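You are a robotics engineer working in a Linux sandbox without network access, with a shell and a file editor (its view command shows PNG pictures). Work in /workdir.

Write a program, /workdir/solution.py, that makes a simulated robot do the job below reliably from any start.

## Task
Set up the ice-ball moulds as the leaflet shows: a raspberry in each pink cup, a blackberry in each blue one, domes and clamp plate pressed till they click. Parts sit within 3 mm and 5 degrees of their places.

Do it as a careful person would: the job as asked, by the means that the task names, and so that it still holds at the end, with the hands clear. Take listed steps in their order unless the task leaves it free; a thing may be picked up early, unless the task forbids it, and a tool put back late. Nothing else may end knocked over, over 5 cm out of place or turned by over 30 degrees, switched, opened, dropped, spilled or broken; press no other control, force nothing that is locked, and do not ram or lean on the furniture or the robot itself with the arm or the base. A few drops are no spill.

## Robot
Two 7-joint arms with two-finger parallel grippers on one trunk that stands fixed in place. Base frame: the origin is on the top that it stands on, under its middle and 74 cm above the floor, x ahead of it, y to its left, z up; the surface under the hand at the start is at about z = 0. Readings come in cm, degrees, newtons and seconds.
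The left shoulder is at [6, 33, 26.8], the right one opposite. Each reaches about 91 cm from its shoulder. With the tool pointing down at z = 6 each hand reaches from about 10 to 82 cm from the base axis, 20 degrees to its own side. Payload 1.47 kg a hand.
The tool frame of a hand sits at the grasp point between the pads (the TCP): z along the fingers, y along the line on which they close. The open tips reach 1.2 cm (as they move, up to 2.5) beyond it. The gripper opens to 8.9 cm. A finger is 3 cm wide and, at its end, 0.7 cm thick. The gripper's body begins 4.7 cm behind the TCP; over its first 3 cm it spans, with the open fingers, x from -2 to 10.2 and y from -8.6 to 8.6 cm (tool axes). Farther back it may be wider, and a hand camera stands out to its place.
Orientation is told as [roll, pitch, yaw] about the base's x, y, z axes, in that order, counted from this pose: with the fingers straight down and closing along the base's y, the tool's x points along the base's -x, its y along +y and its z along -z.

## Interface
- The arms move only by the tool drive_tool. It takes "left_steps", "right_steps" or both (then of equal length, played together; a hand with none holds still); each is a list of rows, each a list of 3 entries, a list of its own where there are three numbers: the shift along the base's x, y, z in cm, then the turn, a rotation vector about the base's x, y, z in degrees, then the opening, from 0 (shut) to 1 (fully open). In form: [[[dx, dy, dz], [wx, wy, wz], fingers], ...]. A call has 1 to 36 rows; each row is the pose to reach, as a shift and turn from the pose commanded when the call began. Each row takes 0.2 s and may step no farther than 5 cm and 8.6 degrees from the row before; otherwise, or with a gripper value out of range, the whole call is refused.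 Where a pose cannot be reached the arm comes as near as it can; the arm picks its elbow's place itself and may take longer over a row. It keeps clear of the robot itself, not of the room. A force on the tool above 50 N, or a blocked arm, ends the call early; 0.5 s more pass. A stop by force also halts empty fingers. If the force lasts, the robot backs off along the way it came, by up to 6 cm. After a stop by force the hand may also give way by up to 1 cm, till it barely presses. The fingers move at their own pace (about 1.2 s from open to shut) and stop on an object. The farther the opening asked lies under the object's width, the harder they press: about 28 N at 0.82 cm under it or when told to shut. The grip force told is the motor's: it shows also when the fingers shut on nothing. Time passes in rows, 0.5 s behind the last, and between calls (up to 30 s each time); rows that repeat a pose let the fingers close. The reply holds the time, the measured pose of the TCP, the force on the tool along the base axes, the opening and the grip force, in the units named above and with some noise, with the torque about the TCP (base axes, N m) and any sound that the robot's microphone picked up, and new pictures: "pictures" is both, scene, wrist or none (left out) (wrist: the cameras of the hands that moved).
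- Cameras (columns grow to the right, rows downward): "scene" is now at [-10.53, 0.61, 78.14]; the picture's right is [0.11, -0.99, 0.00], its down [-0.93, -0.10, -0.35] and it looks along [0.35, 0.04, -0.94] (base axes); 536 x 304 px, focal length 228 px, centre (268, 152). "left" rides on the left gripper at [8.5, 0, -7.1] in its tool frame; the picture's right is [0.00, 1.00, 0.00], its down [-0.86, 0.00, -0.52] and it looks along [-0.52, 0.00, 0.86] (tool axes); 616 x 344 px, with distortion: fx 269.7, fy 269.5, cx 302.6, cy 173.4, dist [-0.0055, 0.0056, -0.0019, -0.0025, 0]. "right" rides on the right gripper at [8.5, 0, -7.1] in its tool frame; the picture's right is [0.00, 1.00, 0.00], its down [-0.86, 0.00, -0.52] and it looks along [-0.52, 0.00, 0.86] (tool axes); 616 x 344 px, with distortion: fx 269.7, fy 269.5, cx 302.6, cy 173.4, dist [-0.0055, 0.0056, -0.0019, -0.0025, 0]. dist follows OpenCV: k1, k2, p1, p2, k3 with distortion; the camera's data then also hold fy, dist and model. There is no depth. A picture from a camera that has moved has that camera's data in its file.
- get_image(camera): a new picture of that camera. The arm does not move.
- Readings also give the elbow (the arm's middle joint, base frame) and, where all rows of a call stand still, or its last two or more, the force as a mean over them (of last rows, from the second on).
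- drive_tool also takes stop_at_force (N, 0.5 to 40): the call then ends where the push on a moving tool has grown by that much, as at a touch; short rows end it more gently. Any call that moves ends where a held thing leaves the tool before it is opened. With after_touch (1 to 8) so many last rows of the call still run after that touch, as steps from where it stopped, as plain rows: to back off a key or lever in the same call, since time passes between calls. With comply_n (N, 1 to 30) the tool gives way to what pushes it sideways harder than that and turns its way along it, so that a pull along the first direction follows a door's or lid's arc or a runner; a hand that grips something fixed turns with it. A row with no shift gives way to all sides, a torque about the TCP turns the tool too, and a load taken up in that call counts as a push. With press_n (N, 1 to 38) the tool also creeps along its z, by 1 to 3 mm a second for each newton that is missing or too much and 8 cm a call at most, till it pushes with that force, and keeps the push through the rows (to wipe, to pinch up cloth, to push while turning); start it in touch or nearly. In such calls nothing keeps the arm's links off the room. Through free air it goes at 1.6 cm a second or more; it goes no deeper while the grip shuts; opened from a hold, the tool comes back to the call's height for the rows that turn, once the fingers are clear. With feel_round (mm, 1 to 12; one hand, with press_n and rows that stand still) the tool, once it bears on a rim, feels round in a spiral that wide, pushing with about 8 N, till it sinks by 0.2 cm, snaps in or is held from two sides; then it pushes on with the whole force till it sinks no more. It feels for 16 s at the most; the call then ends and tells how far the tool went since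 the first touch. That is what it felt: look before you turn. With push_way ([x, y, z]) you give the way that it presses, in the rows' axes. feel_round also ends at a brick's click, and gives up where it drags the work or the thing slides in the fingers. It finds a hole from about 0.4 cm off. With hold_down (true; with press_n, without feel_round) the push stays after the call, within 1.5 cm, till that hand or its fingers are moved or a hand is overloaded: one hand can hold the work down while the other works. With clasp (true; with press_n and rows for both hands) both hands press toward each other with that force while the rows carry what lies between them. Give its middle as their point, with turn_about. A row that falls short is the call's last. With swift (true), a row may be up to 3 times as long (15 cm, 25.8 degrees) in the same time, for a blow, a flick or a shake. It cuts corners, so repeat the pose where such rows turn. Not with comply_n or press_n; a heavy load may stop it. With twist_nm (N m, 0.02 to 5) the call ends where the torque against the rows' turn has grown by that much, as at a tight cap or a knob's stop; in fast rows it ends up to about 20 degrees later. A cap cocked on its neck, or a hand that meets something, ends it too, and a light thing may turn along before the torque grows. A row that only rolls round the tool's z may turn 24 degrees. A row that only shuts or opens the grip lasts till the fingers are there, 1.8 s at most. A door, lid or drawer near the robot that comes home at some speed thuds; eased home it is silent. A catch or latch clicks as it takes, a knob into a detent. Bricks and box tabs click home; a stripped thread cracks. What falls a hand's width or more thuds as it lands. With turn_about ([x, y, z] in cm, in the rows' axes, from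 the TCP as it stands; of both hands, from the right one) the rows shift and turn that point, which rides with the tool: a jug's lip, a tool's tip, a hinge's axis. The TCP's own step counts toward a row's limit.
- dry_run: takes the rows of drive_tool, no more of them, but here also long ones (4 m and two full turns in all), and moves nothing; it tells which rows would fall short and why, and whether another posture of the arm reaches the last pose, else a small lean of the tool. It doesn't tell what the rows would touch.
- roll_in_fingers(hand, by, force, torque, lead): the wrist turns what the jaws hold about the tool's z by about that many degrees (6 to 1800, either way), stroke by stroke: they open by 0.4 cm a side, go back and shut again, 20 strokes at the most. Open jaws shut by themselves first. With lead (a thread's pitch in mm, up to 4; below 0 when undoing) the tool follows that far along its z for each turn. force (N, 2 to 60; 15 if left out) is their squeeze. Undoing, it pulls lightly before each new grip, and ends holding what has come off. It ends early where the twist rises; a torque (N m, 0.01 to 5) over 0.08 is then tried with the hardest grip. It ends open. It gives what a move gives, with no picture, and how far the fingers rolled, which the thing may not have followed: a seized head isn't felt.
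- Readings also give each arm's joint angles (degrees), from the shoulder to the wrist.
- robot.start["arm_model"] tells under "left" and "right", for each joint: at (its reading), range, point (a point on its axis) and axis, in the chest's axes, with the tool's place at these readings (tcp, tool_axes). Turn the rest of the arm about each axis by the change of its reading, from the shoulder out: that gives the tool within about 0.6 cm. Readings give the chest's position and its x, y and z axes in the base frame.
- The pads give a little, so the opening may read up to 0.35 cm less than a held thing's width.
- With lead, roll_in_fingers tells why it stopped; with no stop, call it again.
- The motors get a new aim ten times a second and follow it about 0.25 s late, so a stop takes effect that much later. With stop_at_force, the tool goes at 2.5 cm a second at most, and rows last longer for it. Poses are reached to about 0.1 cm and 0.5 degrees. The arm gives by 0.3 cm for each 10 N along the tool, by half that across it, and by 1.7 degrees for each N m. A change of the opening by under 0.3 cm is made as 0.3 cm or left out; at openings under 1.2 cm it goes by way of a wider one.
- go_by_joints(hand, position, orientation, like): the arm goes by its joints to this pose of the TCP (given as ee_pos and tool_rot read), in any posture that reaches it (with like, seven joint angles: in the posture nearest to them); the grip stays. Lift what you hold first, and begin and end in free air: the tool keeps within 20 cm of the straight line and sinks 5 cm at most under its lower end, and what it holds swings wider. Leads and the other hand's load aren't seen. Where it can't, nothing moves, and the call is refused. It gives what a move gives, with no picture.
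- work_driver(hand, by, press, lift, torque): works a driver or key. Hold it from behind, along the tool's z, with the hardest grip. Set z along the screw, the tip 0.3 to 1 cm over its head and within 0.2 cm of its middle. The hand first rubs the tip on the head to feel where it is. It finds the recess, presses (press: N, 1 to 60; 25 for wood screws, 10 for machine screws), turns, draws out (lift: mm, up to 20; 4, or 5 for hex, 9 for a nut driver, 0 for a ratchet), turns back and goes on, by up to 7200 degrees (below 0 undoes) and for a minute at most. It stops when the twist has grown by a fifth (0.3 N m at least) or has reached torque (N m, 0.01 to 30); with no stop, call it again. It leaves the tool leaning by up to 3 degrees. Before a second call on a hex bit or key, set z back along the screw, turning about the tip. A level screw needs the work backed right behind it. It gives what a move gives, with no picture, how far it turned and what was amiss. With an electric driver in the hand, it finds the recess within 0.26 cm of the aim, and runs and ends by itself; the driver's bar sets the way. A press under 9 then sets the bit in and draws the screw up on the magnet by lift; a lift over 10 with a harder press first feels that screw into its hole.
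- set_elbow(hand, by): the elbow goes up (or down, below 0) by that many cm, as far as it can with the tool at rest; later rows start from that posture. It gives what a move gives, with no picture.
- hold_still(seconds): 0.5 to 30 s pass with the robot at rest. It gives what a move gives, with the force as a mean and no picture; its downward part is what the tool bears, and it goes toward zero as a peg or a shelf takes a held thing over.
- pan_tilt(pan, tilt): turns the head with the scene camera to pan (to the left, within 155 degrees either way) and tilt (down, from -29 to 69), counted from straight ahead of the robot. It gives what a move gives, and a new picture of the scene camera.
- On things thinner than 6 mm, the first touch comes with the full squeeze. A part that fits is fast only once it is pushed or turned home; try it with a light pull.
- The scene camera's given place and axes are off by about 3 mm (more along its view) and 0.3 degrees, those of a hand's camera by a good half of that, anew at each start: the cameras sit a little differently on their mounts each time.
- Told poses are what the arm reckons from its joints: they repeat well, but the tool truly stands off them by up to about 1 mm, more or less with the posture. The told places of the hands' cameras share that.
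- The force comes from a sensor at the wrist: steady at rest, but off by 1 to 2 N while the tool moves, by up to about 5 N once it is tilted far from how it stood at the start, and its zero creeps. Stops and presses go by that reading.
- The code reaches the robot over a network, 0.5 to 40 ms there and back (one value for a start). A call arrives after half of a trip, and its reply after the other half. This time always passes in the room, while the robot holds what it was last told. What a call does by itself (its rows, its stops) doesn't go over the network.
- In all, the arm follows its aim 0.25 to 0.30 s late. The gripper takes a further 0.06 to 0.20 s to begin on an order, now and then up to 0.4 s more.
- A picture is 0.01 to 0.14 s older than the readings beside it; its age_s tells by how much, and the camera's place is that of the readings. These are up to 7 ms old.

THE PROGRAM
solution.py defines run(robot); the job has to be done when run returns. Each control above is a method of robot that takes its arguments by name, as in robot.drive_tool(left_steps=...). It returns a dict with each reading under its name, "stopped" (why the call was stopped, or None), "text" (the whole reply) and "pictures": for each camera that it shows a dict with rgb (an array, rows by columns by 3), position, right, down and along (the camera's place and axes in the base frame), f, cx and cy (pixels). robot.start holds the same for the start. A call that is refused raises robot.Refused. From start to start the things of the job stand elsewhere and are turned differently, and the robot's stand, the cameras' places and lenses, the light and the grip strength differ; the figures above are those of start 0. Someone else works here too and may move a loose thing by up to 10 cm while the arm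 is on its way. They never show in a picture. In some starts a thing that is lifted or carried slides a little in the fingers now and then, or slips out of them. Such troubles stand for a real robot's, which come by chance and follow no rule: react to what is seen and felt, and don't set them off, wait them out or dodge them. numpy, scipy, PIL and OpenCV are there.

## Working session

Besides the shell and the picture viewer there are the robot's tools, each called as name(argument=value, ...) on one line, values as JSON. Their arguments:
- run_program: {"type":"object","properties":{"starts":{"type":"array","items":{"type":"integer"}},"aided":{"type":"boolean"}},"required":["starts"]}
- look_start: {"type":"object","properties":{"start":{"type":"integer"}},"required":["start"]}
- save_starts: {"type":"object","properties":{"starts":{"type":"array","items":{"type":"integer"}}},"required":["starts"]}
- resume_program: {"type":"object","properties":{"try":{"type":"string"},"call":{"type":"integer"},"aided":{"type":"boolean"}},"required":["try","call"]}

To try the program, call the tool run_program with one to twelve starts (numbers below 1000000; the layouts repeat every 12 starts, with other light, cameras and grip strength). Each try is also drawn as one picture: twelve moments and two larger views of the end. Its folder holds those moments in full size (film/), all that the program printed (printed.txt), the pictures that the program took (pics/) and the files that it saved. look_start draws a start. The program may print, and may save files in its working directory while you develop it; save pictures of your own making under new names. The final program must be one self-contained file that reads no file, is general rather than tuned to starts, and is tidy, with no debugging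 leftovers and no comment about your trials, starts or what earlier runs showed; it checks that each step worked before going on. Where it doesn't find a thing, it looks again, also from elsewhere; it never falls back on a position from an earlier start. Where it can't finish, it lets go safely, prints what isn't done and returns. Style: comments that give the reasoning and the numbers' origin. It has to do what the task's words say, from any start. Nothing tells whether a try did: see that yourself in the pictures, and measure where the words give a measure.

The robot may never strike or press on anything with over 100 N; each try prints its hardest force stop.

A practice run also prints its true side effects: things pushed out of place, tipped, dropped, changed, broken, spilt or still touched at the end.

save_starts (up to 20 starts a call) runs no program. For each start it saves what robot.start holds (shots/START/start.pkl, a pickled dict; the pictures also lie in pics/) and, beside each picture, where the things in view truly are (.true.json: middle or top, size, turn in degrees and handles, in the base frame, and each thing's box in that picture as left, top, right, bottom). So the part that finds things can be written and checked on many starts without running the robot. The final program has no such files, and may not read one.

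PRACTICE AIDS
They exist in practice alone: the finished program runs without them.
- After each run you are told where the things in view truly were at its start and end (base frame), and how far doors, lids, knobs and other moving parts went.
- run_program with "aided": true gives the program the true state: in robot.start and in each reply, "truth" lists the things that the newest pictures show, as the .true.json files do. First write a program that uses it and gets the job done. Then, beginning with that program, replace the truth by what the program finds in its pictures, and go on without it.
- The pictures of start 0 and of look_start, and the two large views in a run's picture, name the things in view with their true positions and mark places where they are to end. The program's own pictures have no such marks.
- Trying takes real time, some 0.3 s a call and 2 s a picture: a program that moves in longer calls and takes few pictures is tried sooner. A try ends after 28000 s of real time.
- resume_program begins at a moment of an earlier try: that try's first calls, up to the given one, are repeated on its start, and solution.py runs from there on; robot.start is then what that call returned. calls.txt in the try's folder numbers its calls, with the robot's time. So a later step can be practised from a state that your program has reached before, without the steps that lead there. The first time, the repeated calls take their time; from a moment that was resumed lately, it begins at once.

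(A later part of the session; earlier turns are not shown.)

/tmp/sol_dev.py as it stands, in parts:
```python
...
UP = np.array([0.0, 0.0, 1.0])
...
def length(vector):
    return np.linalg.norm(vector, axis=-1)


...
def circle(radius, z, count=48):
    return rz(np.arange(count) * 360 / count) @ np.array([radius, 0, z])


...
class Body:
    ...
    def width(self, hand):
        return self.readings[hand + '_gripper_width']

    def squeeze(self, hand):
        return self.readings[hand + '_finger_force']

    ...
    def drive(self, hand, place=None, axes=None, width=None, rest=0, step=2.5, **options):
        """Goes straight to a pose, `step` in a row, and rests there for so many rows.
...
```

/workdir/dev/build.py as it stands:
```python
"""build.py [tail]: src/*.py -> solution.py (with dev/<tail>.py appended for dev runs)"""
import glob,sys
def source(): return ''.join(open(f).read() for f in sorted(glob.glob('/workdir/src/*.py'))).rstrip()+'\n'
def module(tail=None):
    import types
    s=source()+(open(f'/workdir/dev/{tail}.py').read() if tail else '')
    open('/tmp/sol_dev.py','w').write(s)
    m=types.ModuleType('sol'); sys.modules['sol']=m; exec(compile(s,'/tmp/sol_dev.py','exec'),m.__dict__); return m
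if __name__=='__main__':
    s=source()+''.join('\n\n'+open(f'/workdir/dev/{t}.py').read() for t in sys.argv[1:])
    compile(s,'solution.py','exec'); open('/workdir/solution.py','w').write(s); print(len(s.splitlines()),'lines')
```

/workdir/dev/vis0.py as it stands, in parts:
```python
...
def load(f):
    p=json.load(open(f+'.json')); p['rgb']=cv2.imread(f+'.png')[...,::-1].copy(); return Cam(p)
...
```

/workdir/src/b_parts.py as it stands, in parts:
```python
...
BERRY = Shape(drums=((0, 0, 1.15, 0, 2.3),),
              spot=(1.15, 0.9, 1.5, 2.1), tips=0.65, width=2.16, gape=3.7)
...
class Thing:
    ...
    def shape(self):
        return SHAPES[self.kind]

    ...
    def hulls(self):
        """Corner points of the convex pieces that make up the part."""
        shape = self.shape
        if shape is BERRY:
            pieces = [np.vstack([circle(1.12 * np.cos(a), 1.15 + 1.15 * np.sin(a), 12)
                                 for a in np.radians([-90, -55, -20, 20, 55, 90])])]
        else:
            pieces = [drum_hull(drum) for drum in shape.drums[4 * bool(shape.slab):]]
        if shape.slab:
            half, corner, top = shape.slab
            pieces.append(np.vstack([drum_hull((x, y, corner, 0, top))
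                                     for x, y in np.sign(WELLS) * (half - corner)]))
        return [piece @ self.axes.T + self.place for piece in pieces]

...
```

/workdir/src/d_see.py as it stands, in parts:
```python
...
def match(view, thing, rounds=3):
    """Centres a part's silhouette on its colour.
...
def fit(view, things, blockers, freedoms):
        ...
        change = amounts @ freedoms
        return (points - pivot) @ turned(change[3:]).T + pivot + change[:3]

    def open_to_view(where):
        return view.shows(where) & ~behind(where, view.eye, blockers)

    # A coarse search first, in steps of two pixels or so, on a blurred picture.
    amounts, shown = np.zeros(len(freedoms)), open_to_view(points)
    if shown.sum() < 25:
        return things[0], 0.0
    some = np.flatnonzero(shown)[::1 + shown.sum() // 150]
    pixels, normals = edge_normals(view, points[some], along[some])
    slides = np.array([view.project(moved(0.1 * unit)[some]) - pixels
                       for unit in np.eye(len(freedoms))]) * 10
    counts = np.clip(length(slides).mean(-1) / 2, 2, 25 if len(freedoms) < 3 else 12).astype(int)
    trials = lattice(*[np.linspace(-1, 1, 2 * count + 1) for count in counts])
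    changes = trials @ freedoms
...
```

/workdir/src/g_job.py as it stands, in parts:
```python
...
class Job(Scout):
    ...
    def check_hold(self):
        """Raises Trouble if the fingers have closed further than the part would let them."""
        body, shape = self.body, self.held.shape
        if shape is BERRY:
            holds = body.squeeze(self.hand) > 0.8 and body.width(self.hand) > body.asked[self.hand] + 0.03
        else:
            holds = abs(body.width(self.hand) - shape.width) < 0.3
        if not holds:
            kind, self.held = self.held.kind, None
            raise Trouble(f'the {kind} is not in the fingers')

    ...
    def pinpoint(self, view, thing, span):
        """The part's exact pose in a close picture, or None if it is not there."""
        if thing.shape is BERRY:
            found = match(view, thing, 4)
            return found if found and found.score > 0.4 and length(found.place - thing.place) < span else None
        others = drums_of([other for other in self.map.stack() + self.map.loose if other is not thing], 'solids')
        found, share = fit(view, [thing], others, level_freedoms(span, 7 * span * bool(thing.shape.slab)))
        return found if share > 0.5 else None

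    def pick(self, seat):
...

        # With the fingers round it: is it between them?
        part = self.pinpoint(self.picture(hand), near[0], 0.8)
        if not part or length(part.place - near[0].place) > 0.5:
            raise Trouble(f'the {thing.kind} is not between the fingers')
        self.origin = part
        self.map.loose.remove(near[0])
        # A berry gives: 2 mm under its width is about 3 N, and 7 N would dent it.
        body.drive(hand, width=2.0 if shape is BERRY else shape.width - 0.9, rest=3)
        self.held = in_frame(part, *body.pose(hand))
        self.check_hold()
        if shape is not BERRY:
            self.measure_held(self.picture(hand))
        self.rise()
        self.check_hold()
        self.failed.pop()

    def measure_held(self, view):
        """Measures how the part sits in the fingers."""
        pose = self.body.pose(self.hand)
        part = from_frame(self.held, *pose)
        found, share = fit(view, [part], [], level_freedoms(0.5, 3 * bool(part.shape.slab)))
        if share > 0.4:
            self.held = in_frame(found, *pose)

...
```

View /workdir/view/a.png

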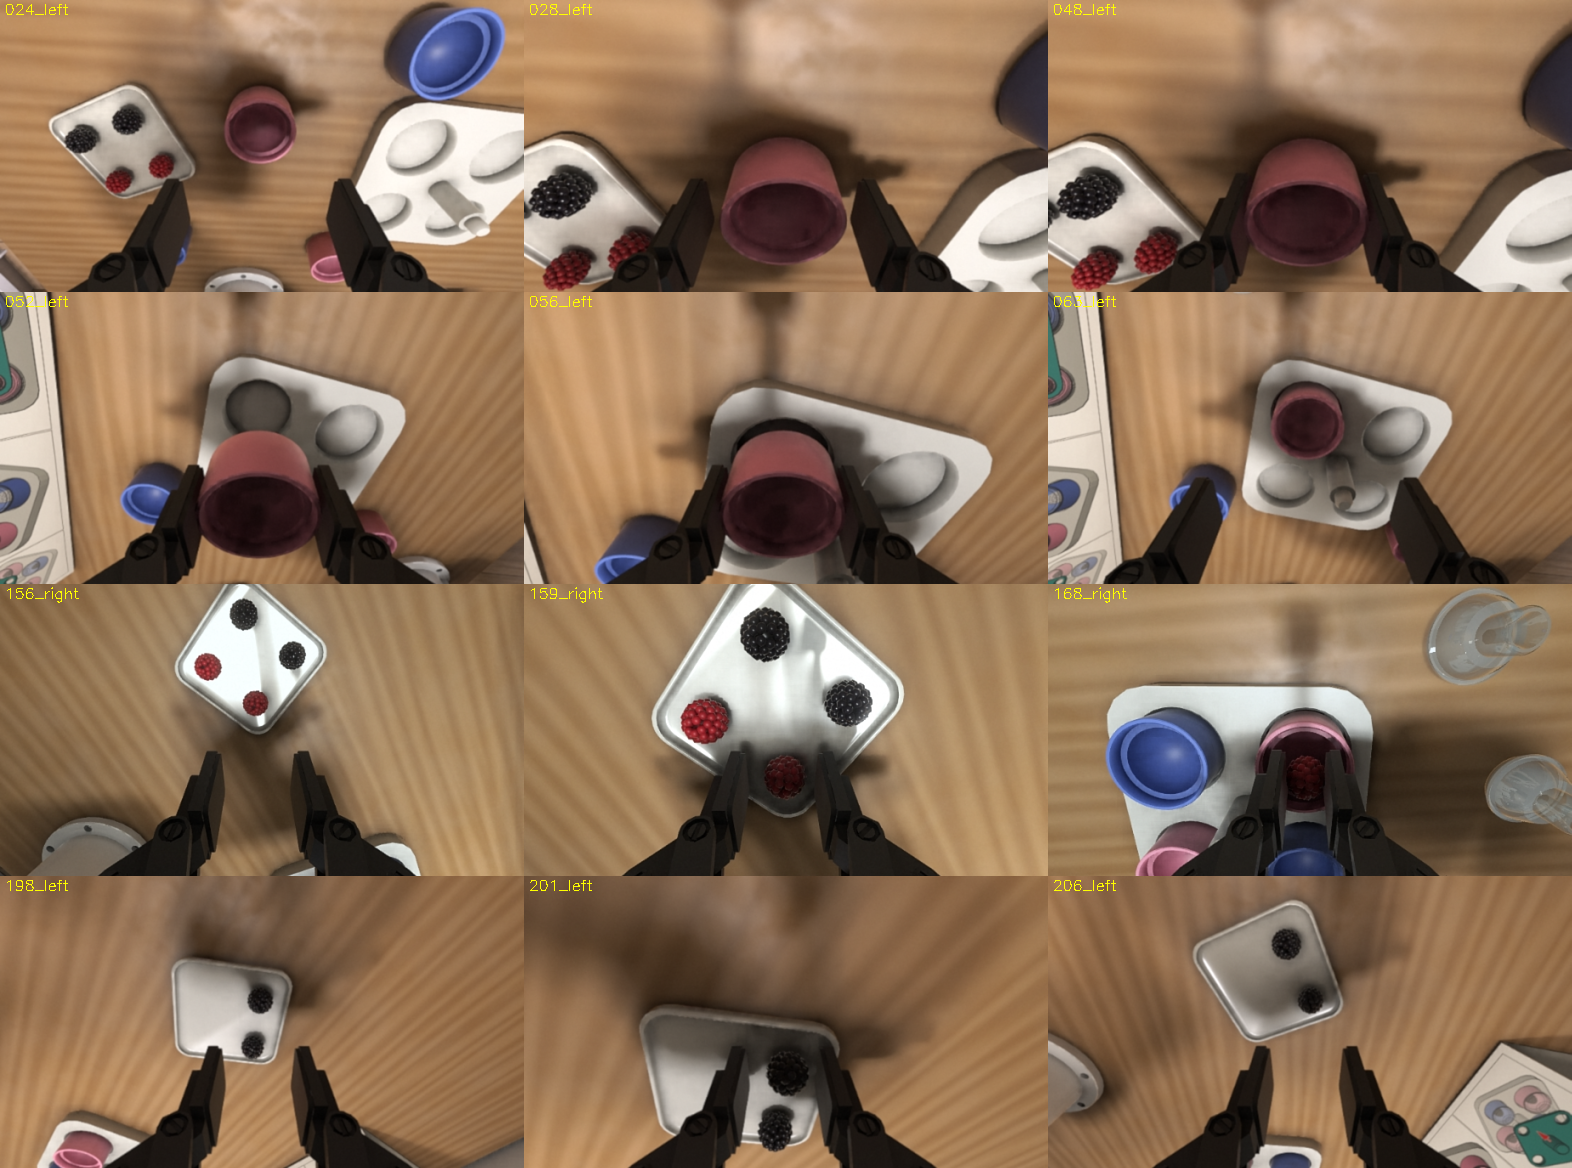

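```bash
cd /workdir; python3 - <<'E'
import json,glob,collections
c=collections.Counter()
for f in glob.glob('shots/*/pics/*.true.json'):
    for t in json.load(open(f))['things']: c[t['name'],tuple(t['size']),tuple(t['foot_top_z'])]+=1
for k in sorted(c): print(k,c[k])
print(json.load(open('shots/2/pics/000_left.true.json'))['things'][:2])
E
python3 - <<'E'
import re
p='/workdir/src/b_parts.py'; s=open(p).read()
s=s.replace("""        if shape.slab:
            half, corner, top = shape.slab
            steps""","""        if shape is BERRY:
            frame = np.linalg.svd((eye - 1.15 * UP)[None])[2][[1, 2, 0]]
            points.append(circle(1.08, 0.08, 36) @ frame + 1.15 * UP)
            along.append(np.cross(UP, circle(1, 0, 36)) @ frame)
        if shape.slab:
            half, corner, top = shape.slab
            steps""")
open(p,'w').write(s)
p='/workdir/src/g_job.py'; s=open(p).read()
s=s.replace("""        if thing.shape is BERRY:
            found = match(view, thing, 4)
            return found if found and found.score > 0.4 and length(found.place - thing.place) < span else None
""","")
s=s.replace("return found if share > 0.5 else None","return found if share > 0.3 else None")
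s=s.replace("holds = body.squeeze(self.hand) > 0.8 and body.width(self.hand) > body.asked[self.hand] + 0.03","holds = body.squeeze(self.hand) > 0.5")
s=s.replace("""        body.drive(hand, width=2.0 if shape is BERRY else shape.width - 0.9, rest=3)
""","""        body.drive(hand, width=2.1 if shape is BERRY else shape.width - 0.9, rest=3)
        for _ in range(3):
            print('   grip', body.asked[hand], body.width(hand), body.squeeze(hand))
            if shape is not BERRY or body.squeeze(hand) > 1.8:
                break
            asked = body.asked[hand]
            body.drive(hand, width=asked + 0.6, rest=1)
            body.drive(hand, width=asked - 0.08, rest=3)
""")
s=s.replace("if share > 0.4:\n            self.held","if share > 0.3:\n            self.held")
open(p,'w').write(s)
p='/workdir/src/d_see.py'; s=open(p).read()
s=s.replace("if shown.sum() < 25:","if shown.sum() < 15:")
open(p,'w').write(s)
E
sed -i "/_wrap(Job,'pinpoint'/d" dev/tail.py; python3 dev/build.py tail
```

```text
('blue mould cup', (5.8, 5.8, 3.6), (0.0, 3.6)) 177
('frosted dome', (5.6, 5.6, 4.6), (0.0, 4.6)) 366
('large blackberry', (2.2, 2.2, 2.3), (0.4, 2.7)) 171
('large raspberry', (2.2, 2.2, 2.3), (0.4, 2.7)) 162
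('leaflet', (42.0, 19.3, 26.5), (0.0, 26.5)) 96
('pink mould cup', (5.8, 5.8, 3.6), (0.0, 3.6)) 189
('square berry dish', (10.6, 10.6, 0.9), (0.0, 0.9)) 60
('teal clamp plate', (12.6, 12.6, 3.4), (0.0, 3.4)) 87
('white mould tray', (17.6, 17.6, 7.1), (0.0, 7.1)) 96
[{'name': 'white mould tray', 'centre': [23.9, 5.4, 3.5], 'size': [17.6, 17.6, 7.1], 'yaw': -96.0, 'tilt': 0, 'foot_top_z': [0.0, 7.1], 'box': [35, -8, 190, 60]}, {'name': 'pink mould cup', 'centre': [17.5, 21.4, 1.8], 'size': [5.8, 5.8, 3.6], 'yaw': 161.0, 'tilt': 0, 'foot_top_z': [0.0, 3.6]}]
1716 lines
```

run_program(starts=[2,4,5], aided=true)

```text
start 2: the program ran to its end; ended at 561 s after 335 calls; force stops 0; side effects: im berry2 broken; picture: runs/010_start2/film.png
truly, at the start (base frame, cm): white mould tray middle [23.9, 5.4, 3.5], turned -96.0 degrees; pink mould cup middle [17.5, 21.4, 1.8], turned 161.0 degrees; large raspberry middle [29.7, 45.4, 1.6], turned -68.0 degrees; pink mould cup middle [36.4, 30.9, 1.8], turned -80.0 degrees; large raspberry middle [31.6, 40.6, 1.6], turned -18.0 degrees; blue mould cup middle [20.7, 42.2, 1.8], turned -20.0 degrees; large blackberry middle [36.4, 42.5, 1.6], turned 32.0 degrees; blue mould cup middle [42.3, 17.8, 1.8], turned -123.0 degrees; large blackberry middle [34.5, 47.3, 1.6], turned 82.0 degrees; frosted dome middle [27.7, -8.9, 2.3], turned -86.0 degrees; frosted dome middle [29.6, -23.5, 2.3], turned 72.0 degrees; frosted dome middle [40.6, -20.1, 2.3], turned -94.0 degrees; frosted dome middle [38.9, -4.0, 2.3], turned -178.0 degrees; teal clamp plate middle [34.3, -39.7, 1.7], turned 116.0 degrees; leaflet middle [61.8, 14.8, 13.3], turned -102.0 degrees; square berry dish middle [33.0, 43.9, 0.5],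 turned -68.0 degrees
truly, at the end (base frame, cm): white mould tray middle [23.9, 5.4, 3.5], turned -96.0 degrees; pink mould cup middle [20.1, 10.1, 2.2], turned -10.0 degrees; large raspberry middle [27.6, 0.6, 2.3], turned -158.0 degrees; pink mould cup middle [27.7, 0.6, 2.2], turned -131.0 degrees; large raspberry middle [20.2, 10.1, 2.3], turned 24.0 degrees; blue mould cup middle [19.3, 1.5, 2.2], turned 169.0 degrees; large blackberry middle [19.3, 1.5, 2.3], turned 23.0 degrees; blue mould cup middle [28.6, 9.1, 2.2], turned -69.0 degrees; large blackberry middle [28.9, 9.2, 2.2], turned 111.0 degrees; frosted dome middle [28.6, 9.1, 5.6], turned -47.0 degrees; frosted dome middle [19.3, 1.5, 5.6], turned -173.0 degrees; frosted dome middle [20.1, 10.1, 5.6], turned -40.0 degrees; frosted dome middle [27.7, 0.6, 5.6], turned -109.0 degrees; teal clamp plate middle [23.9, 5.4, 7.7], turned 174.0 degrees
ost 1.7 tilt 15 [ 24. -19.  -0. 148.  -2.  66.  -5.] err [-0.04  0.07  0.  ]
     #289 fit tray 0.58 s8 d[ 0.24 -0.34  0.  ] err [ 0.07 -0.26  0.05] yaw -0.1
     #289 fit dome 0.89 s12 d[-0.06 -0.06  0.  ] err [-0.06  0.02  0.  ]
     #292 fit dome 0.71 s19 d[-0.07 -0.03  0.  ] err [-0.13 -0.01  0.  ]
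   grip 1.27 2.16 27.3
     #294 fit dome 0.80 s19 d[ 0.02 -0.03  0.  ] err [-0.21 -0.04  0.  ]
     #297 fit dome 0.71 s19 d[-0.21  0.09  0.  ] err [-0.18  0.08 -0.01]
     #297 fit tray 0.78 s11 d[ 0.08 -0.01  0.  ] err [-0.09  0.07  0.05] yaw -0.1
     #300 fit dome 0.62 s19 d[-0.18  0.17  0.  ] err [-0.31  0.19  0.01]
     #300 fit tray 0.72 s13 d[0.   0.01 0.  ] err [-0.08  0.08  0.05] yaw -0.2
   #302 drive  [19.27, 1.63, 9.13] F [-0.4, -0.2, 0.6] w 2.16 stopped=stopped in row 4 (right hand): touch; the 
   #303 drive 10 [19.27, 1.73, 9.07] F [-1.3, -2.1, 9.2] w 2.16
   #304 drive 16 [19.25, 1.73, 8.97] F [-2.0, -3.8, 14.4] w 2.16 heard=snap
     #308 fit tray 0.77 s12 d[ 0.01 -0.01  0.  ] err [-0.07  0.06  0.05] yaw -0.1
#308 t=517 === clamp plate [0. 0. 6.]
  #308 choose right [ 34.1 -39.8   0. ] score 0.78 cost 1.5 tilt 0 [-14. -27.   0. 161.   0.  46. -36.] err [-0.2 -0.1  0. ] yaw -3.5
     #311 fit clamp plate 0.90 s13 d[0.11 0.05 0.  ] err [-0.04  0.01  0.  ] yaw 0.3
     #314 fit clamp plate 0.65 s20 d[-0.   -0.02  0.  ] err [-0.05 -0.02  0.  ] yaw 0.3
   grip 1.8900000000000001 2.79 23.9
     #316 fit clamp plate 0.71 s20 d[-0.05  0.12  0.  ] err [-0.1  0.1  0. ] yaw 0.4
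   #318 go_by  [23.86, 5.62, 12.54] F [0.1, 0.6, -0.5] w 2.79 posture off [-8.  0.  8. -0. -0.  0.  0.]
     #319 fit clamp plate 0.56 s20 d[0.07 0.11 0.  ] err [-0.12  0.09  0.05] yaw -0.1
     #319 fit tray 0.74 s13 d[-0.07  0.    0.  ] err [-0.14  0.07  0.05] yaw -0.0
     #322 fit clamp plate 0.52 s20 d[-0.16  0.02  0.  ] err [-0.28  0.09  0.02] yaw -0.3
     #322 fit tray 0.66 s13 d[0.   0.02 0.  ] err [-0.14  0.09  0.05] yaw 0.0
   #324 drive  [23.91, 5.48, 9.38] F [0.2, -0.7, 1.0] w 2.79 stopped=stopped in row 6 (right hand): touch; the 
   #325 drive 10 [23.93, 5.5, 9.37] F [-3.1, -4.4, 9.5] w 2.79
   #326 drive 16 [23.93, 5.51, 9.36] F [-2.8, -5.0, 14.8] w 2.79
   #327 drive 22 [23.91, 5.54, 9.22] F [-2.3, -6.0, 19.4] w 2.79
   #328 drive 28 [23.93, 5.6, 9.1] F [-4.0, -6.1, 27.0] w 2.79
   #329 drive 33 [23.92, 5.58, 9.02] F [-2.9, -8.8, 33.8] w 2.79 heard=snap
     #333 fit tray 0.38 s14 d[-0.02 -0.02  0.  ] err [-0.16  0.07  0.05] yaw 0.1
END calls 335 t=560 cpu 31

start 4: the program ran to its end; ended at 597 s after 346 calls; force stops 0; side effects: none; picture: runs/010_start4/film.png
truly, at the start (base frame, cm): white mould tray middle [29.0, 16.1, 3.5], turned 91.0 degrees; pink mould cup middle [39.6, 47.8, 1.8], turned -86.0 degrees; large raspberry middle [23.5, 53.8, 1.6], turned -86.0 degrees; pink mould cup middle [28.2, 66.0, 1.8], turned -92.0 degrees; large raspberry middle [23.9, 48.6, 1.6], turned -36.0 degrees; blue mould cup middle [11.7, 46.5, 1.8], turned 89.0 degrees; large blackberry middle [29.1, 49.0, 1.6], turned 14.0 degrees; blue mould cup middle [34.4, 31.1, 1.8], turned -92.0 degrees; large blackberry middle [28.7, 54.2, 1.6], turned 64.0 degrees; frosted dome middle [12.6, -20.8, 2.3], turned 73.0 degrees; frosted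 dome middle [23.8, -2.2, 2.3], turned -101.0 degrees; frosted dome middle [21.8, -17.8, 2.3], turned 46.0 degrees; frosted dome middle [41.8, -1.8, 2.3], turned 3.0 degrees; teal clamp plate middle [36.4, -24.1, 1.7], turned -114.0 degrees; leaflet middle [58.4, 27.7, 13.3], turned -98.0 degrees
truly, at the end (base frame, cm): white mould tray middle [22.2, 15.8, 3.5], turned 89.0 degrees; pink mould cup middle [17.8, 20.2, 2.2], turned -162.0 degrees; large raspberry middle [26.3, 11.6, 2.1], turned 42.0 degrees; pink mould cup middle [26.3, 11.5, 2.2], turned 162.0 degrees; large raspberry middle [17.8, 20.2, 2.2], turned -138.0 degrees; blue mould cup middle [17.8, 11.7, 2.2], turned 132.0 degrees; large blackberry middle [17.7, 11.6, 2.3], turned -101.0 degrees; blue mould cup middle [26.5, 20.1, 2.2], turned -63.0 degrees; large blackberry middle [26.5, 19.7, 2.2], turned -8.0 degrees; frosted dome middle [17.8, 11.7, 5.6], turned -48.0 degrees; frosted dome middle [26.3, 11.5, 5.6], turned -132.0 degrees; frosted dome middle [17.8, 20.2, 5.6], turned 0.0 degrees; frosted dome middle [26.5, 20.1, 5.6], turned 47.0 degrees; teal clamp plate middle [22.2, 15.8, 7.7], turned -1.0 degrees; walnut sleeve middle [22.1, -70.5, 2.1], turned -90.0 degrees; walnut sleeve middle [28.1, -70.5, 2.1], turned -90.0 degrees
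ome 0.79 s12 d[-0.01  0.03  0.  ] err [0.05 0.04 0.  ]
     #299 fit dome 0.58 s19 d[0.07 0.1  0.  ] err [0.12 0.14 0.  ]
   grip 1.27 2.21 28.0
     #301 fit dome 0.58 s19 d[-0.  0.  0.] err [ 0.12  0.04 -0.  ]
     #304 fit dome 0.67 s18 d[-0.14  0.21  0.  ] err [-0.05  0.03  0.  ]
     #304 fit tray 0.68 s11 d[0.22 0.04 0.  ] err [-0.1  -0.01  0.05] yaw 0.1
     #307 fit dome 0.58 s19 d[ 0.11 -0.36  0.  ] err [ 0.02 -0.25  0.02]
     #307 fit tray 0.64 s13 d[-0.02 -0.01  0.  ] err [-0.12 -0.02  0.05] yaw 0.0
   #309 drive  [17.77, 11.6, 9.6] F [0.2, -0.3, -0.4] w 2.21 stopped=stopped in row 4 (left hand): touch; the c
     #311 fit dome 0.65 s19 d[-0.13  0.34  0.  ] err [-0.13 -0.03  0.04] TILT 4
     #311 fit tray 0.65 s13 d[-0.01  0.01  0.  ] err [-0.13 -0.01  0.05] yaw 0.1
   #313 drive  [17.87, 11.24, 9.08] F [0.7, -2.0, -1.0] w 2.21 stopped=stopped in row 4 (left hand): touch; the c heard=snap
     #317 fit tray 0.73 s11 d[ 0.   -0.01  0.  ] err [-0.12 -0.03  0.05] yaw 0.0
#317 t=547 === clamp plate [0. 0. 6.]
  #317 choose right [ 36.2 -24.3   0. ] score 0.85 cost 0.9 tilt 0 [ 16. -22.   0. 157.   0.  45.  39.] err [-0.24 -0.2   0.  ] yaw 1.5
     #323 fit tray 0.63 s5 d[-0.17  0.55  0.  ] err [-0.29  0.52  0.05] yaw -1.3
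     #323 fit clamp plate 0.96 s13 d[0.23 0.01 0.  ] err [-0.26  0.07  0.  ] yaw 0.2
     #326 fit clamp plate 0.71 s21 d[-0.02 -0.09  0.  ] err [-0.27 -0.02 -0.  ] yaw 0.2
   grip 1.8900000000000001 2.81 23.1
     #328 fit clamp plate 0.74 s21 d[-0.03 -0.02  0.  ] err [-0.2  -0.04  0.  ] yaw 0.2
     #331 fit clamp plate 0.69 s21 d[-0.27  0.19  0.  ] err [-0.17  0.03 -0.06] yaw -0.5
     #331 fit tray 0.88 s13 d[ 0.03 -0.55  0.  ] err [-0.26 -0.03  0.05] yaw 0.2
     #334 fit clamp plate 0.70 s21 d[0.03 0.02 0.  ] err [-0.24  0.01  0.02] yaw -0.5
     #334 fit tray 0.76 s13 d[-0.03  0.08  0.  ] err [-0.29  0.05  0.05] yaw -0.3
   #336 drive  [22.07, 15.55, 9.26] F [-0.3, -0.9, 0.0] w 2.81 stopped=stopped in row 6 (right hand): touch; the 
   #337 drive 10 [22.1, 15.59, 9.24] F [-0.2, -5.7, 10.2] w 2.81
   #338 drive 16 [22.11, 15.65, 9.25] F [-1.2, -7.5, 15.5] w 2.81
   #339 drive 22 [22.11, 15.69, 9.06] F [-1.6, -7.3, 19.0] w 2.81
   #340 drive 28 [22.11, 15.66, 8.95] F [-2.6, -10.6, 27.1] w 2.81 heard=snap
     #344 fit tray 0.45 s14 d[-0.    0.02  0.  ] err [-0.29  0.07  0.05] yaw -0.2
   #345 go_by  [51.92, -30.46, 26.06] F [-0.8, -0.5, -0.9] w 8.88 posture off [ 11.   0. -11.  -0.  -1.   0.   0.]
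END calls 346 t=597 cpu 41

start 5: the program ran to its end; ended at 10 s after 4 calls; force stops 0; side effects: none; picture: runs/010_start5/film.png
truly, at the start (base frame, cm): white mould tray middle [29.7, -16.6, 3.5], turned -45.0 degrees; pink mould cup middle [14.8, -25.2, 1.8], turned 5.0 degrees; large raspberry middle [7.1, 14.1, 1.6], turned -44.0 degrees; pink mould cup middle [2.6, -12.0, 1.8], turned -49.0 degrees; large raspberry middle [10.8, 10.4, 1.6], turned 6.0 degrees; blue mould cup middle [12.0, -6.5, 1.8], turned 52.0 degrees; large blackberry middle [14.5, 14.1, 1.6], turned 56.0 degrees; blue mould cup middle [23.8, -2.9, 1.8], turned -52.0 degrees; large blackberry middle [10.8, 17.8, 1.6], turned 106.0 degrees; frosted dome middle [35.7, -31.9, 2.3], turned -115.0 degrees; frosted dome middle [48.1, -32.3, 2.3], turned 147.0 degrees; frosted dome middle [53.5, -25.4, 2.3], turned 34.0 degrees; teal clamp plate middle [52.7, -54.7, 1.7], turned -80.0 degrees; leaflet middle [52.5, 5.0, 13.3], turned -36.0 degrees
truly, at the end (base frame, cm): white mould tray middle [29.7, -16.6, 3.5], turned -45.0 degrees; pink mould cup middle [14.8, -25.2, 1.8], turned 5.0 degrees; large raspberry middle [7.1, 14.1, 1.6], turned -44.0 degrees; pink mould cup middle [2.6, -12.0, 1.8], turned -49.0 degrees; large raspberry middle [10.8, 10.4, 1.6], turned 6.0 degrees; blue mould cup middle [12.0, -6.5, 1.8], turned 52.0 degrees; large blackberry middle [14.5, 14.1, 1.6], turned 56.0 degrees; blue mould cup middle [23.8, -2.9, 1.8], turned -52.0 degrees; large blackberry middle [10.8, 17.8, 1.6], turned 106.0 degrees; frosted dome middle [35.7, -31.9, 2.3], turned -115.0 degrees; frosted dome middle [25.1, -44.6, 2.3], turned 150.0 degrees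; frosted dome middle [48.1, -32.3, 2.3], turned 147.0 degrees; frosted dome middle [53.5, -25.4, 2.3], turned 34.0 degrees; teal clamp plate middle [52.7, -54.7, 1.7], turned -80.0 degrees; leaflet middle [52.5, 5.0, 13.3], turned -36.0 degrees
     #3 fit tray 0.92 s3 d[-0.07 -0.19  0.  ] err [ 0.5  -0.57  0.05] yaw 0.1
     #3 fit tray 1.00 s8 d[-0.65  0.47  0.  ] err [-0.16 -0.1   0.05] yaw 0.4
     #3 fit tray 0.79 s6 d[0.11 0.35 0.  ] err [-0.04  0.25  0.05] yaw 0.5
     #3 fit tray 0.88 s3 d[ 0.73 -0.52  0.  ] err [ 0.58 -0.62  0.05] yaw 0.1
  #4 route None
Stopped: no free way was found for the left arm
END calls 4 t=10 cpu 5
```

```bash
cd /workdir; ls -la runs/010_start2 runs/010_start4 | head -30; grep -n -v " fit " runs/010_start2/printed.txt | cut -c1-200 | head -120
```

```text
runs/010_start2:
total 26024
drwxr-xr-x  4 agent agent     4096 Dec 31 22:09 .
drwxr-xr-x 12 agent agent     4096 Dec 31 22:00 ..
-rw-r--r--  1 agent agent     7640 Jan  1  1970 calls.txt
drwxr-xr-x  2 agent agent     4096 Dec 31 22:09 film
-rw-r--r--  1 agent agent  1463408 Jan  1  1970 film.png
-rw-r--r--  1 agent agent 25033768 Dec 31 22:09 log.pkl
drwxr-xr-x  2 agent agent    12288 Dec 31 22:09 pics
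-rw-r--r--  1 agent agent    17073 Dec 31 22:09 printed.txt
-rw-r--r--  1 agent agent    86529 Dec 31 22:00 solution.py

runs/010_start4:
total 28704
drwxr-xr-x  4 agent agent     4096 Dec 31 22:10 .
drwxr-xr-x 12 agent agent     4096 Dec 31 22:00 ..
-rw-r--r--  1 agent agent     7906 Jan  1  1970 calls.txt
drwxr-xr-x  2 agent agent     4096 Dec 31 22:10 film
-rw-r--r--  1 agent agent  1437379 Jan  1  1970 film.png
-rw-r--r--  1 agent agent 27804036 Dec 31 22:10 log.pkl
drwxr-xr-x  2 agent agent    12288 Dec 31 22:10 pics
-rw-r--r--  1 agent agent    17391 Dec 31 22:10 printed.txt
-rw-r--r--  1 agent agent    86529 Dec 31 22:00 solution.py
7:  #7 survey done; missing [] [('pink cup', 36.6, 31.0, 0.94, 0.5), ('raspberry', 31.7, 40.6, 0.82, 0.5), ('raspberry', 29.7, 45.4, 0.81, 0.5), ('blackberry', 34.5, 47.3, 0.94, 0.5), ('blackberry', 3
8:#7 t=16 === pink cup [4.3 4.3 0.4]
9:  #7 choose left [36.6 31.   0. ] score 0.94 cost 0.9 tilt 0 [  4. -24.   0. 158.   0.  46.   4.] err [0.17 0.1  0.  ]
18:  mount 4 [-0.03 -0.21  0.03 -0.24 -0.07  0.03]
22:   grip 4.859999999999999 5.73 28.0
28:   #33 drive  [27.66, 0.68, 3.88] F [-0.1, 0.1, 0.7] w 5.73 stopped=stopped in row 5 (left hand): touch; the c
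30:#37 t=63 === blue cup [-4.3  4.3  0.4]
31:  #37 choose left [42.2 17.7  0. ] score 0.90 cost 0.1 tilt 0 [ 23.  -6.  -0. 141.   0.  44.   8.] err [-0.06 -0.14  0.  ]
35:   grip 4.859999999999999 5.79 27.6
41:   #53 drive  [28.75, 9.2, 3.94] F [-0.1, 0.5, 0.8] w 5.79 stopped=stopped in row 5 (left hand): touch; the c
43:#57 t=95 === pink cup [-4.3 -4.3  0.4]
44:  #57 choose right [17.5 21.5  0. ] score 0.90 cost 2.7 tilt 15 [ 67.  19.   4. 110.  18.  49.  89.] err [0.01 0.06 0.  ]
45:   #62 go_by  [26.43, 4.63, 12.22] F [0.3, -0.2, 0.3] w 8.88 posture off [-12.   0.  12.   0.  -0.  -0.   0.]
49:   #68 go_by  [23.01, 6.03, 14.79] F [0.1, -0.2, 0.1] w 8.88 posture off [-6. -0.  5.  0.  0. -0. -0.]
55:  mount 4 [ 0.02  0.03  0.08 -0.16 -0.1   0.  ]
59:   grip 4.859999999999999 5.76 28.0
61:   #80 go_by  [19.59, 10.15, 12.99] F [0.1, 0.1, -0.9] w 5.76 posture off [-7. -0.  7.  0. -1. -0.  1.]
66:   #86 drive  [19.88, 10.26, 4.15] F [-0.1, -0.1, -0.1] w 5.76 stopped=stopped in row 5 (right hand): touch; the 
68:#90 t=151 === blue cup [ 4.3 -4.3  0.4]
69:  #90 choose left [20.4 42.7  0. ] score 0.90 cost 4.2 tilt 15 [-33. -36.   0. 164.  -1.  67.  -2.] err [-8.35 33.46 -0.4 ]
73:   grip 4.859999999999999 5.79 22.7
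79:   #108 drive  [19.09, 1.39, 4.19] F [0.5, -0.5, 0.7] w 5.79 stopped=stopped in row 5 (left hand): touch; the c
81:#112 t=190 === raspberry [4.3 4.3 1.1]
82:  #112 choose left [31.8 40.4  0.4] score 0.88 cost 3.6 tilt 15 [-16. -14.  -0. 146.  -0.  62.  -1.] 
86:   grip 2.1 2.13 0.0
87:   grip 2.02 2.07 1.0
88:   grip 1.94 1.71 20.4
89:     #123 berry hold 1.71 20.4
90:   #124 drive  [32.74, 40.83, 6.94] F [-0.4, 0.0, -0.7] w 1.92 stopped=stopped in row 3 (left hand): the held thing left the tool; the commanded pose is now the 
91:raspberry: the raspberry is not in the fingers
92:  #124 choose left [29.8 45.4  0.4] score 0.86 cost 2.6 tilt 15 [ 19. -20. -46. 146. -14.  64.  14.] err [ 0.07 -0.05 -0.05]
96:   grip 2.1 2.16 0.8
97:   #133 drive  [29.94, 45.56, 3.84] F [-0.4, -0.2, -0.2] w 2.28 stopped=stopped in row 4 (left hand): the held thing left the tool; the commanded pose is now the 
98:   grip 2.02 2.28 1.5
99:   grip 1.94 1.95 0.3
100:     #137 berry hold 1.92 0.8
101:     #138 berry hold 1.92 1.3
102:     #140 berry hold 1.92 0.8
104:     #143 berry hold 1.92 0.7
106:     #144 berry hold 1.92 1.3
108:#148 t=248 === blackberry [-4.3  4.3  1.1]
109:  #148 choose left [34.5 47.3  0.4] score 0.94 cost 1.8 tilt 0 [ -27.  -21.    0.  155.    0.   45. -117.] err [ 0.04 -0.01 -0.05]
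112:   grip 2.1 2.16 1.5
113:   grip 2.02 2.13 1.5
114:   grip 1.94 2.07 3.9
115:     #159 berry hold 2.07 3.9
116:     #160 berry hold 2.07 3.9
117:     #162 berry hold 2.07 3.7
119:     #165 berry hold 2.07 4.5
121:     #166 berry hold 2.07 3.8
123:#170 t=286 === raspberry [-4.3 -4.3  1.1]
124:  #170 choose right [31.6 40.6  0.4] score 0.80 cost 2.8 tilt 15 [73. 54. -1. 56. -3. 55. 13.] err [ 4.02 39.9  -0.75]
125:   #174 go_by  [61.99, -36.4, 46.28] F [0.1, 0.1, 0.0] w 3.72 posture off [-6. -0.  6. -0. -1. -0.  0.]
129:   grip 2.1 2.13 0.1
130:   grip 2.02 2.04 0.0
131:   grip 1.94 1.95 0.5
132:     #187 berry hold 1.92 1.8
133:     #188 berry hold 1.92 1.3
134:   #189 go_by  [20.34, 9.84, 12.67] F [0.4, 0.2, 0.1] w 1.92 posture off [-7. -0.  7.  0.  1. -0. -1.]
135:     #190 berry hold 1.92 1.4
137:     #193 berry hold 1.92 1.5
139:     #194 berry hold 1.92 1.9
141:#198 t=334 === blackberry [ 4.3 -4.3  1.1]
142:  #198 choose left [36.7 42.5  0.4] score 0.46 cost 1.6 tilt 0 [ -17.  -20.   -0.  155.   -0.   45. -122.] err [ 7.61 33.29 -0.65] TILT 79
145:   grip 2.1 2.16 1.9
146:     #207 berry hold 2.16 1.9
147:     #208 berry hold 2.16 1.9
148:  #208 route None
149:blackberry: no free way was found for the left arm
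150:     #208 berry hold 2.16 1.9
151:     #211 berry hold 2.16 1.9
153:     #214 berry hold 2.16 2.1
155:     #215 berry hold 2.16 2.1
157:#219 t=374 === dome [4.3 4.3 3.3]
158:  #219 choose left [38.8 -3.9  0. ] score 0.80 cost 0.3 tilt 0 [ 48.  10.   0. 119.  -0.  51.   3.] err [-0.15  0.12  0.  ]
162:   grip 1.27 2.13 19.8
168:   #235 drive  [27.63, 0.49, 8.82] F [0.3, 0.3, 0.4] w 2.13 stopped=stopped in row 4 (left hand): touch; the c
169:   #236 drive 10 [27.69, 0.47, 8.7] F [-0.6, 3.8, 11.1] w 2.13 heard=snap
171:#240 t=408 === dome [-4.3  4.3  3.3]
172:  #240 choose left [27.7 -8.8  0. ] score 0.83 cost 0.3 tilt 0 [ 63.   6.  -0. 124.   0.  50.  48.] err [0.   0.05 0.  ]
173:   #242 go_by  [27.65, -8.89, 14.61] F [0.1, 0.2, -0.3] w 4.35 posture off [-6.  0.  6. -0. -1.  0.  1.]
177:   grip 1.27 2.16 27.2
183:   #256 drive  [28.52, 9.05, 8.81] F [0.5, 0.4, 0.7] w 2.16 stopped=stopped in row 4 (left hand): touch; the c
184:   #257 drive 10 [28.57, 9.0, 8.77] F [0.0, 1.9, 8.9] w 2.16
185:   #258 drive 16 [28.59, 8.98, 8.69] F [-2.1, 3.2, 15.4] w 2.16 heard=snap
187:#262 t=441 === dome [-4.3 -4.3  3.3]
188:  #262 choose right [ 40.4 -19.9   0. ] score 0.83 cost 0.4 tilt 0 [ 21. -13.  -0. 145.  -0.  48.   6.] err [-0.24  0.18  0.  ]
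192:   grip 1.27 2.16 28.0
194:   #274 go_by  [20.0, 10.16, 14.62] F [-0.1, -0.5, -0.2] w 2.16 posture off [-14.   0.  14.  -0.  -1.  -0.   1.]
199:   #280 drive  [19.93, 10.09, 8.75] F [0.1, -0.2, 1.3] w 2.16 stopped=stopped in row 4 (right hand): touch; the 
200:   #281 drive 10 [19.96, 10.14, 8.73] F [-1.3, -2.0, 10.1] w 2.16
201:   #282 drive 16 [19.96, 10.17, 8.63] F [-2.0, -3.6, 16.6] w 2.16 heard=snap
203:#286 t=482 === dome [ 4.3 -4.3  3.3]
204:  #286 choose right [ 29.6 -23.4   0. ] score 0.82 cost 1.7 tilt 15 [ 24. -19.  -0. 148.  -2.  66.  -5.] err [-0.04  0.07  0.  ]
208:   grip 1.27 2.16 27.3
214:   #302 drive  [19.27, 1.63, 9.13] F [-0.4, -0.2, 0.6] w 2.16 stopped=stopped in row 4 (right hand): touch; the 
215:   #303 drive 10 [19.27, 1.73, 9.07] F [-1.3, -2.1, 9.2] w 2.16
216:   #304 drive 16 [19.25, 1.73, 8.97] F [-2.0, -3.8, 14.4] w 2.16 heard=snap
218:#308 t=517 === clamp plate [0. 0. 6.]
219:  #308 choose right [ 34.1 -39.8   0. ] score 0.78 cost 1.5 tilt 0 [-14. -27.   0. 161.   0.  46. -36.] err [-0.2 -0.1  0. ] yaw -3.5
222:   grip 1.8900000000000001 2.79 23.9
224:   #318 go_by  [23.86, 5.62, 12.54] F [0.1, 0.6, -0.5] w 2.79 posture off [-8.  0.  8. -0. -0.  0.  0.]
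229:   #324 drive  [23.91, 5.48, 9.38] F [0.2, -0.7, 1.0] w 2.79 stopped=stopped in row 6 (right hand): touch; the 
230:   #325 drive 10 [23.93, 5.5, 9.37] F [-3.1, -4.4, 9.5] w 2.79
231:   #326 drive 16 [23.93, 5.51, 9.36] F [-2.8, -5.0, 14.8] w 2.79
232:   #327 drive 22 [23.91, 5.54, 9.22] F [-2.3, -6.0, 19.4] w 2.79
233:   #328 drive 28 [23.93, 5.6, 9.1] F [-4.0, -6.1, 27.0] w 2.79
234:   #329 drive 33 [23.92, 5.58, 9.02] F [-2.9, -8.8, 33.8] w 2.79 heard=snap
236:END calls 335 t=560 cpu 31
```

```bash
cd /workdir; grep -n -v " fit " runs/010_start4/printed.txt | cut -c1-200 | head -90; grep -h "berry" runs/010_start[24]/printed.txt | grep fit
```

```text
5:   #4 go_by  [52.53, -40.14, 38.27] F [0.1, 0.0, -0.1] w 8.88 posture off [ 5.  0. -5.  0.  0. -0. -0.]
9:  #8 survey done; missing [] [('pink cup', 28.5, 65.8, 0.9, 0.6), ('blue cup', 12.0, 45.9, 0.86, 0.6), ('blue cup', 35.0, 30.4, 0.84, 0.9), ('raspberry', 23.5, 53.6, 0.76, 0.6), ('raspberry', 23.9, 
10:#8 t=18 === pink cup [4.3 4.3 0.4]
11:  #8 choose left [28.5 65.8  0. ] score 0.90 cost 0.2 tilt 0 [-56.  -5.  -0. 141.  -0.  44.   4.] err [ 0.27 -0.25  0.  ]
20:  mount 3 [ 0.19 -0.23  0.02 -0.09 -0.03  0.25]
23:   grip 4.859999999999999 5.81 23.0
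29:   #33 drive  [26.47, 11.3, 3.82] F [0.0, 0.2, 0.0] w 5.81 stopped=stopped in row 5 (left hand): touch; the c
31:#37 t=66 === blue cup [-4.3  4.3  0.4]
32:  #37 choose right [34.5 31.2  0. ] score 0.88 cost 0.6 tilt 0 [66. 57. -0. 47.  0. 76.  6.] err [0.06 0.09 0.  ]
33:   #41 go_by  [52.03, -31.39, 26.85] F [-0.2, -0.5, -0.4] w 8.88 posture off [-5.  0.  5. -0. -0.  0.  0.]
36:   #46 go_by  [20.09, 14.06, 12.25] F [0.1, -0.6, 0.0] w 8.88 posture off [-6.  0.  6. -0. -2.  0.  1.]
43:  mount 3 [-0.04 -0.01  0.22 -0.05 -0.16 -0.1 ]
47:   grip 4.859999999999999 5.81 23.1
53:   #65 drive  [26.43, 20.0, 3.82] F [0.2, -0.6, 0.3] w 5.81 stopped=stopped in row 5 (right hand): touch; the 
55:#69 t=118 === pink cup [-4.3 -4.3  0.4]
56:  #69 choose left [39.5 47.8  0. ] score 0.90 cost 1.5 tilt 15 [-25.   4.   0. 127.   1.  64.   4.] err [-0.11 -0.02  0.  ]
57:   #70 go_by  [54.44, -31.58, 27.94] F [-0.1, -0.2, -0.4] w 8.88 posture off [ 4.  0. -4.  0. -0. -0. -0.]
58:   #73 go_by  [41.7, 48.99, 12.99] F [0.2, -0.3, -0.1] w 7.49 posture off [-5. -0.  5.  0. -0. -0.  1.]
62:   grip 4.859999999999999 5.81 23.4
68:   #87 drive  [17.89, 20.09, 4.5] F [-0.1, -0.3, -0.6] w 5.81 stopped=stopped in row 5 (left hand): touch; the c
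71:   #91 drive  [17.93, 20.12, 4.16] F [0.0, -0.3, 0.4] w 5.81 stopped=stopped in row 5 (left hand): touch; the c
73:#95 t=160 === blue cup [ 4.3 -4.3  0.4]
74:  #95 choose left [12.  45.9  0. ] score 0.86 cost 6.2 tilt 15 [-45. -12.   6. 152. 170. -52. -32.] err [ 0.25 -0.62  0.  ]
78:   grip 4.859999999999999 5.81 24.3
80:   #110 go_by  [17.68, 11.58, 13.03] F [0.2, -0.3, -0.7] w 5.81 posture off [-7.  0.  6.  0.  1. -0. -1.]
85:   #116 drive  [17.89, 11.48, 4.17] F [0.1, -0.4, 0.6] w 5.81 stopped=stopped in row 5 (left hand): touch; the c
87:#120 t=204 === raspberry [4.3 4.3 1.1]
88:  #120 choose left [23.5 53.9  0.4] score 0.80 cost 3.1 tilt 15 [-53. -13.   0. 146.   2.  62.   6.] 
92:   grip 2.1 2.11 0.1
93:   grip 2.02 2.09 1.1
94:   grip 1.94 2.09 2.8
95:     #133 berry hold 2.09 2.8
96:     #134 berry hold 2.09 2.4
97:     #136 berry hold 2.09 2.2
99:     #139 berry hold 2.09 2.4
101:     #140 berry hold 2.09 2.6
103:#144 t=246 === blackberry [-4.3  4.3  1.1]
104:  #144 choose left [29.2 54.1  0.4] score 0.45 cost 2.0 tilt 15 [-52.  -9.   1. 143.  11.  59.  32.] err [ 0.47 -0.09 -0.05]
108:   grip 2.1 2.09 0.0
109:   grip 2.02 1.99 0.9
110:   grip 1.94 1.97 1.8
111:     #157 berry hold 1.97 2.7
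112:     #158 berry hold 1.97 2.1
113:     #160 berry hold 1.97 2.7
115:     #163 berry hold 1.97 2.0
117:     #164 berry hold 1.97 2.4
119:#168 t=287 === raspberry [-4.3 -4.3  1.1]
120:  #168 choose left [23.7 48.5  0.4] score 0.88 cost 2.2 tilt 15 [-38. -21.  -0. 153.  -2.  63.  -7.] err [-2.63 36.9  -0.65] TILT 86
124:   grip 2.1 2.09 0.1
125:   grip 2.02 1.99 0.9
126:   grip 1.94 1.99 2.0
127:     #179 berry hold 1.99 2.0
128:     #180 berry hold 1.99 2.0
129:     #182 berry hold 1.99 1.7
131:     #185 berry hold 1.99 1.3
133:raspberry: the tray is not to be seen under the hand
134:     #185 berry hold 1.99 1.3
135:  #186 route None
136:raspberry: no free way was found for the left arm
137:     #186 berry hold 1.99 1.5
138:  #186 route None
139:raspberry: no free way was found for the left arm
140:     #186 berry hold 1.99 1.5
141:  #186 route None
142:raspberry: no free way was found for the left arm
143:     #186 berry hold 1.99 1.5
144:  #186 route None
145:raspberry: no free way was found for the left arm
146:     #186 berry hold 1.99 1.5
147:     #188 berry hold 1.99 1.6
149:     #191 berry hold 1.99 1.8
151:     #192 berry hold 1.99 1.5
153:#196 t=342 === blackberry [ 4.3 -4.3  1.1]
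154:  #196 choose left [29.5 49.   0.4] score 0.59 cost 1.8 tilt 15 [-33. -11.  -0. 143.  -1.  62.  -3.] err [ 0.35  0.05 -0.05]
158:   grip 2.1 2.11 0.0
159:   grip 2.02 2.04 0.4
160:   grip 1.94 2.04 1.8
161:     #209 berry hold 1.99 4.3
162:     #210 berry hold 1.99 3.9
163:     #213 berry hold 1.99 4.2
165:     #216 berry hold 1.99 3.9
167:     #217 berry hold 1.99 3.6
169:#221 t=384 === dome [4.3 4.3 3.3]
170:  #221 choose right [23.5 -2.2  0. ] score 0.79 cost 0.5 tilt 0 [ 60. -16.   0. 147.   0.  48.   0.] err [-0.35  0.04  0.  ]
174:   grip 1.27 2.16 27.4
180:   #240 drive  [26.11, 11.32, 8.76] F [0.1, -0.6, 0.0] w 2.16 stopped=stopped in row 4 (right hand): touch; the 
181:   #241 drive 10 [26.13, 11.39, 8.73] F [-0.6, -3.7, 10.4] w 2.16
182:   #242 drive 16 [26.17, 11.38, 8.61] F [-2.3, -4.6, 16.8] w 2.16 heard=snap
184:#246 t=427 === dome [-4.3  4.3  3.3]
185:  #246 choose right [41.5 -1.7  0. ] score 0.77 cost 0.1 tilt 0 [ 41.   6.  -0. 124.  -0.  50.  11.] err [-0.35  0.12  0.  ]
     #115 fit raspberry 0.83 s13 d[0.04 0.04 0.  ] err [ 0.16 -0.01 -0.05]
     #118 fit raspberry 0.61 s21 d[ 0.19 -0.03  0.  ] err [ 0.35 -0.04 -0.05]
     #127 fit raspberry 0.78 s13 d[ 0.02 -0.01  0.  ] err [ 0.04  0.06 -0.05]
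     #130 fit raspberry 0.58 s21 d[0.24 0.04 0.  ] err [ 0.28  0.1  -0.05]
     #151 fit blackberry 1.00 s13 d[-0.03  0.01  0.  ] err [ 0.01 -0.1  -0.05]
     #154 fit blackberry 0.75 s20 d[ 0.04 -0.03  0.  ] err [ 0.05 -0.13 -0.05]
     #177 fit raspberry 0.78 s12 d[-0.26  0.17  0.  ] err [-0.24  0.07 -0.05]
     #180 fit raspberry 0.75 s20 d[0.04 0.06 0.  ] err [-0.2   0.13 -0.05]
     #203 fit blackberry 1.00 s13 d[-0.26 -0.14  0.  ] err [ 0.05 -0.14 -0.05]
     #206 fit blackberry 0.85 s21 d[0.04 0.02 0.  ] err [ 0.08 -0.13 -0.05]
     #125 fit raspberry 0.81 s12 d[ 0.01 -0.03  0.  ] err [-0.08 -0.09 -0.05]
     #128 fit raspberry 0.81 s21 d[0.07 0.09 0.  ] err [-0.   -0.01 -0.05]
     #147 fit blackberry 0.87 s13 d[-0.55  0.05  0.  ] err [-0.08 -0.04 -0.05]
     #150 fit blackberry 0.72 s21 d[0.06 0.11 0.  ] err [-0.02  0.07 -0.05]
     #171 fit raspberry 0.81 s13 d[-0.04 -0.01  0.  ] err [-0.02 -0.05 -0.05]
     #174 fit raspberry 0.69 s21 d[0.04 0.02 0.  ] err [ 0.02 -0.03 -0.05]
     #199 fit blackberry 0.92 s12 d[-0.43 -0.1   0.  ] err [-0.08 -0.06 -0.05]
     #202 fit blackberry 0.62 s20 d[ 0.06 -0.01  0.  ] err [-0.02 -0.07 -0.05]
```

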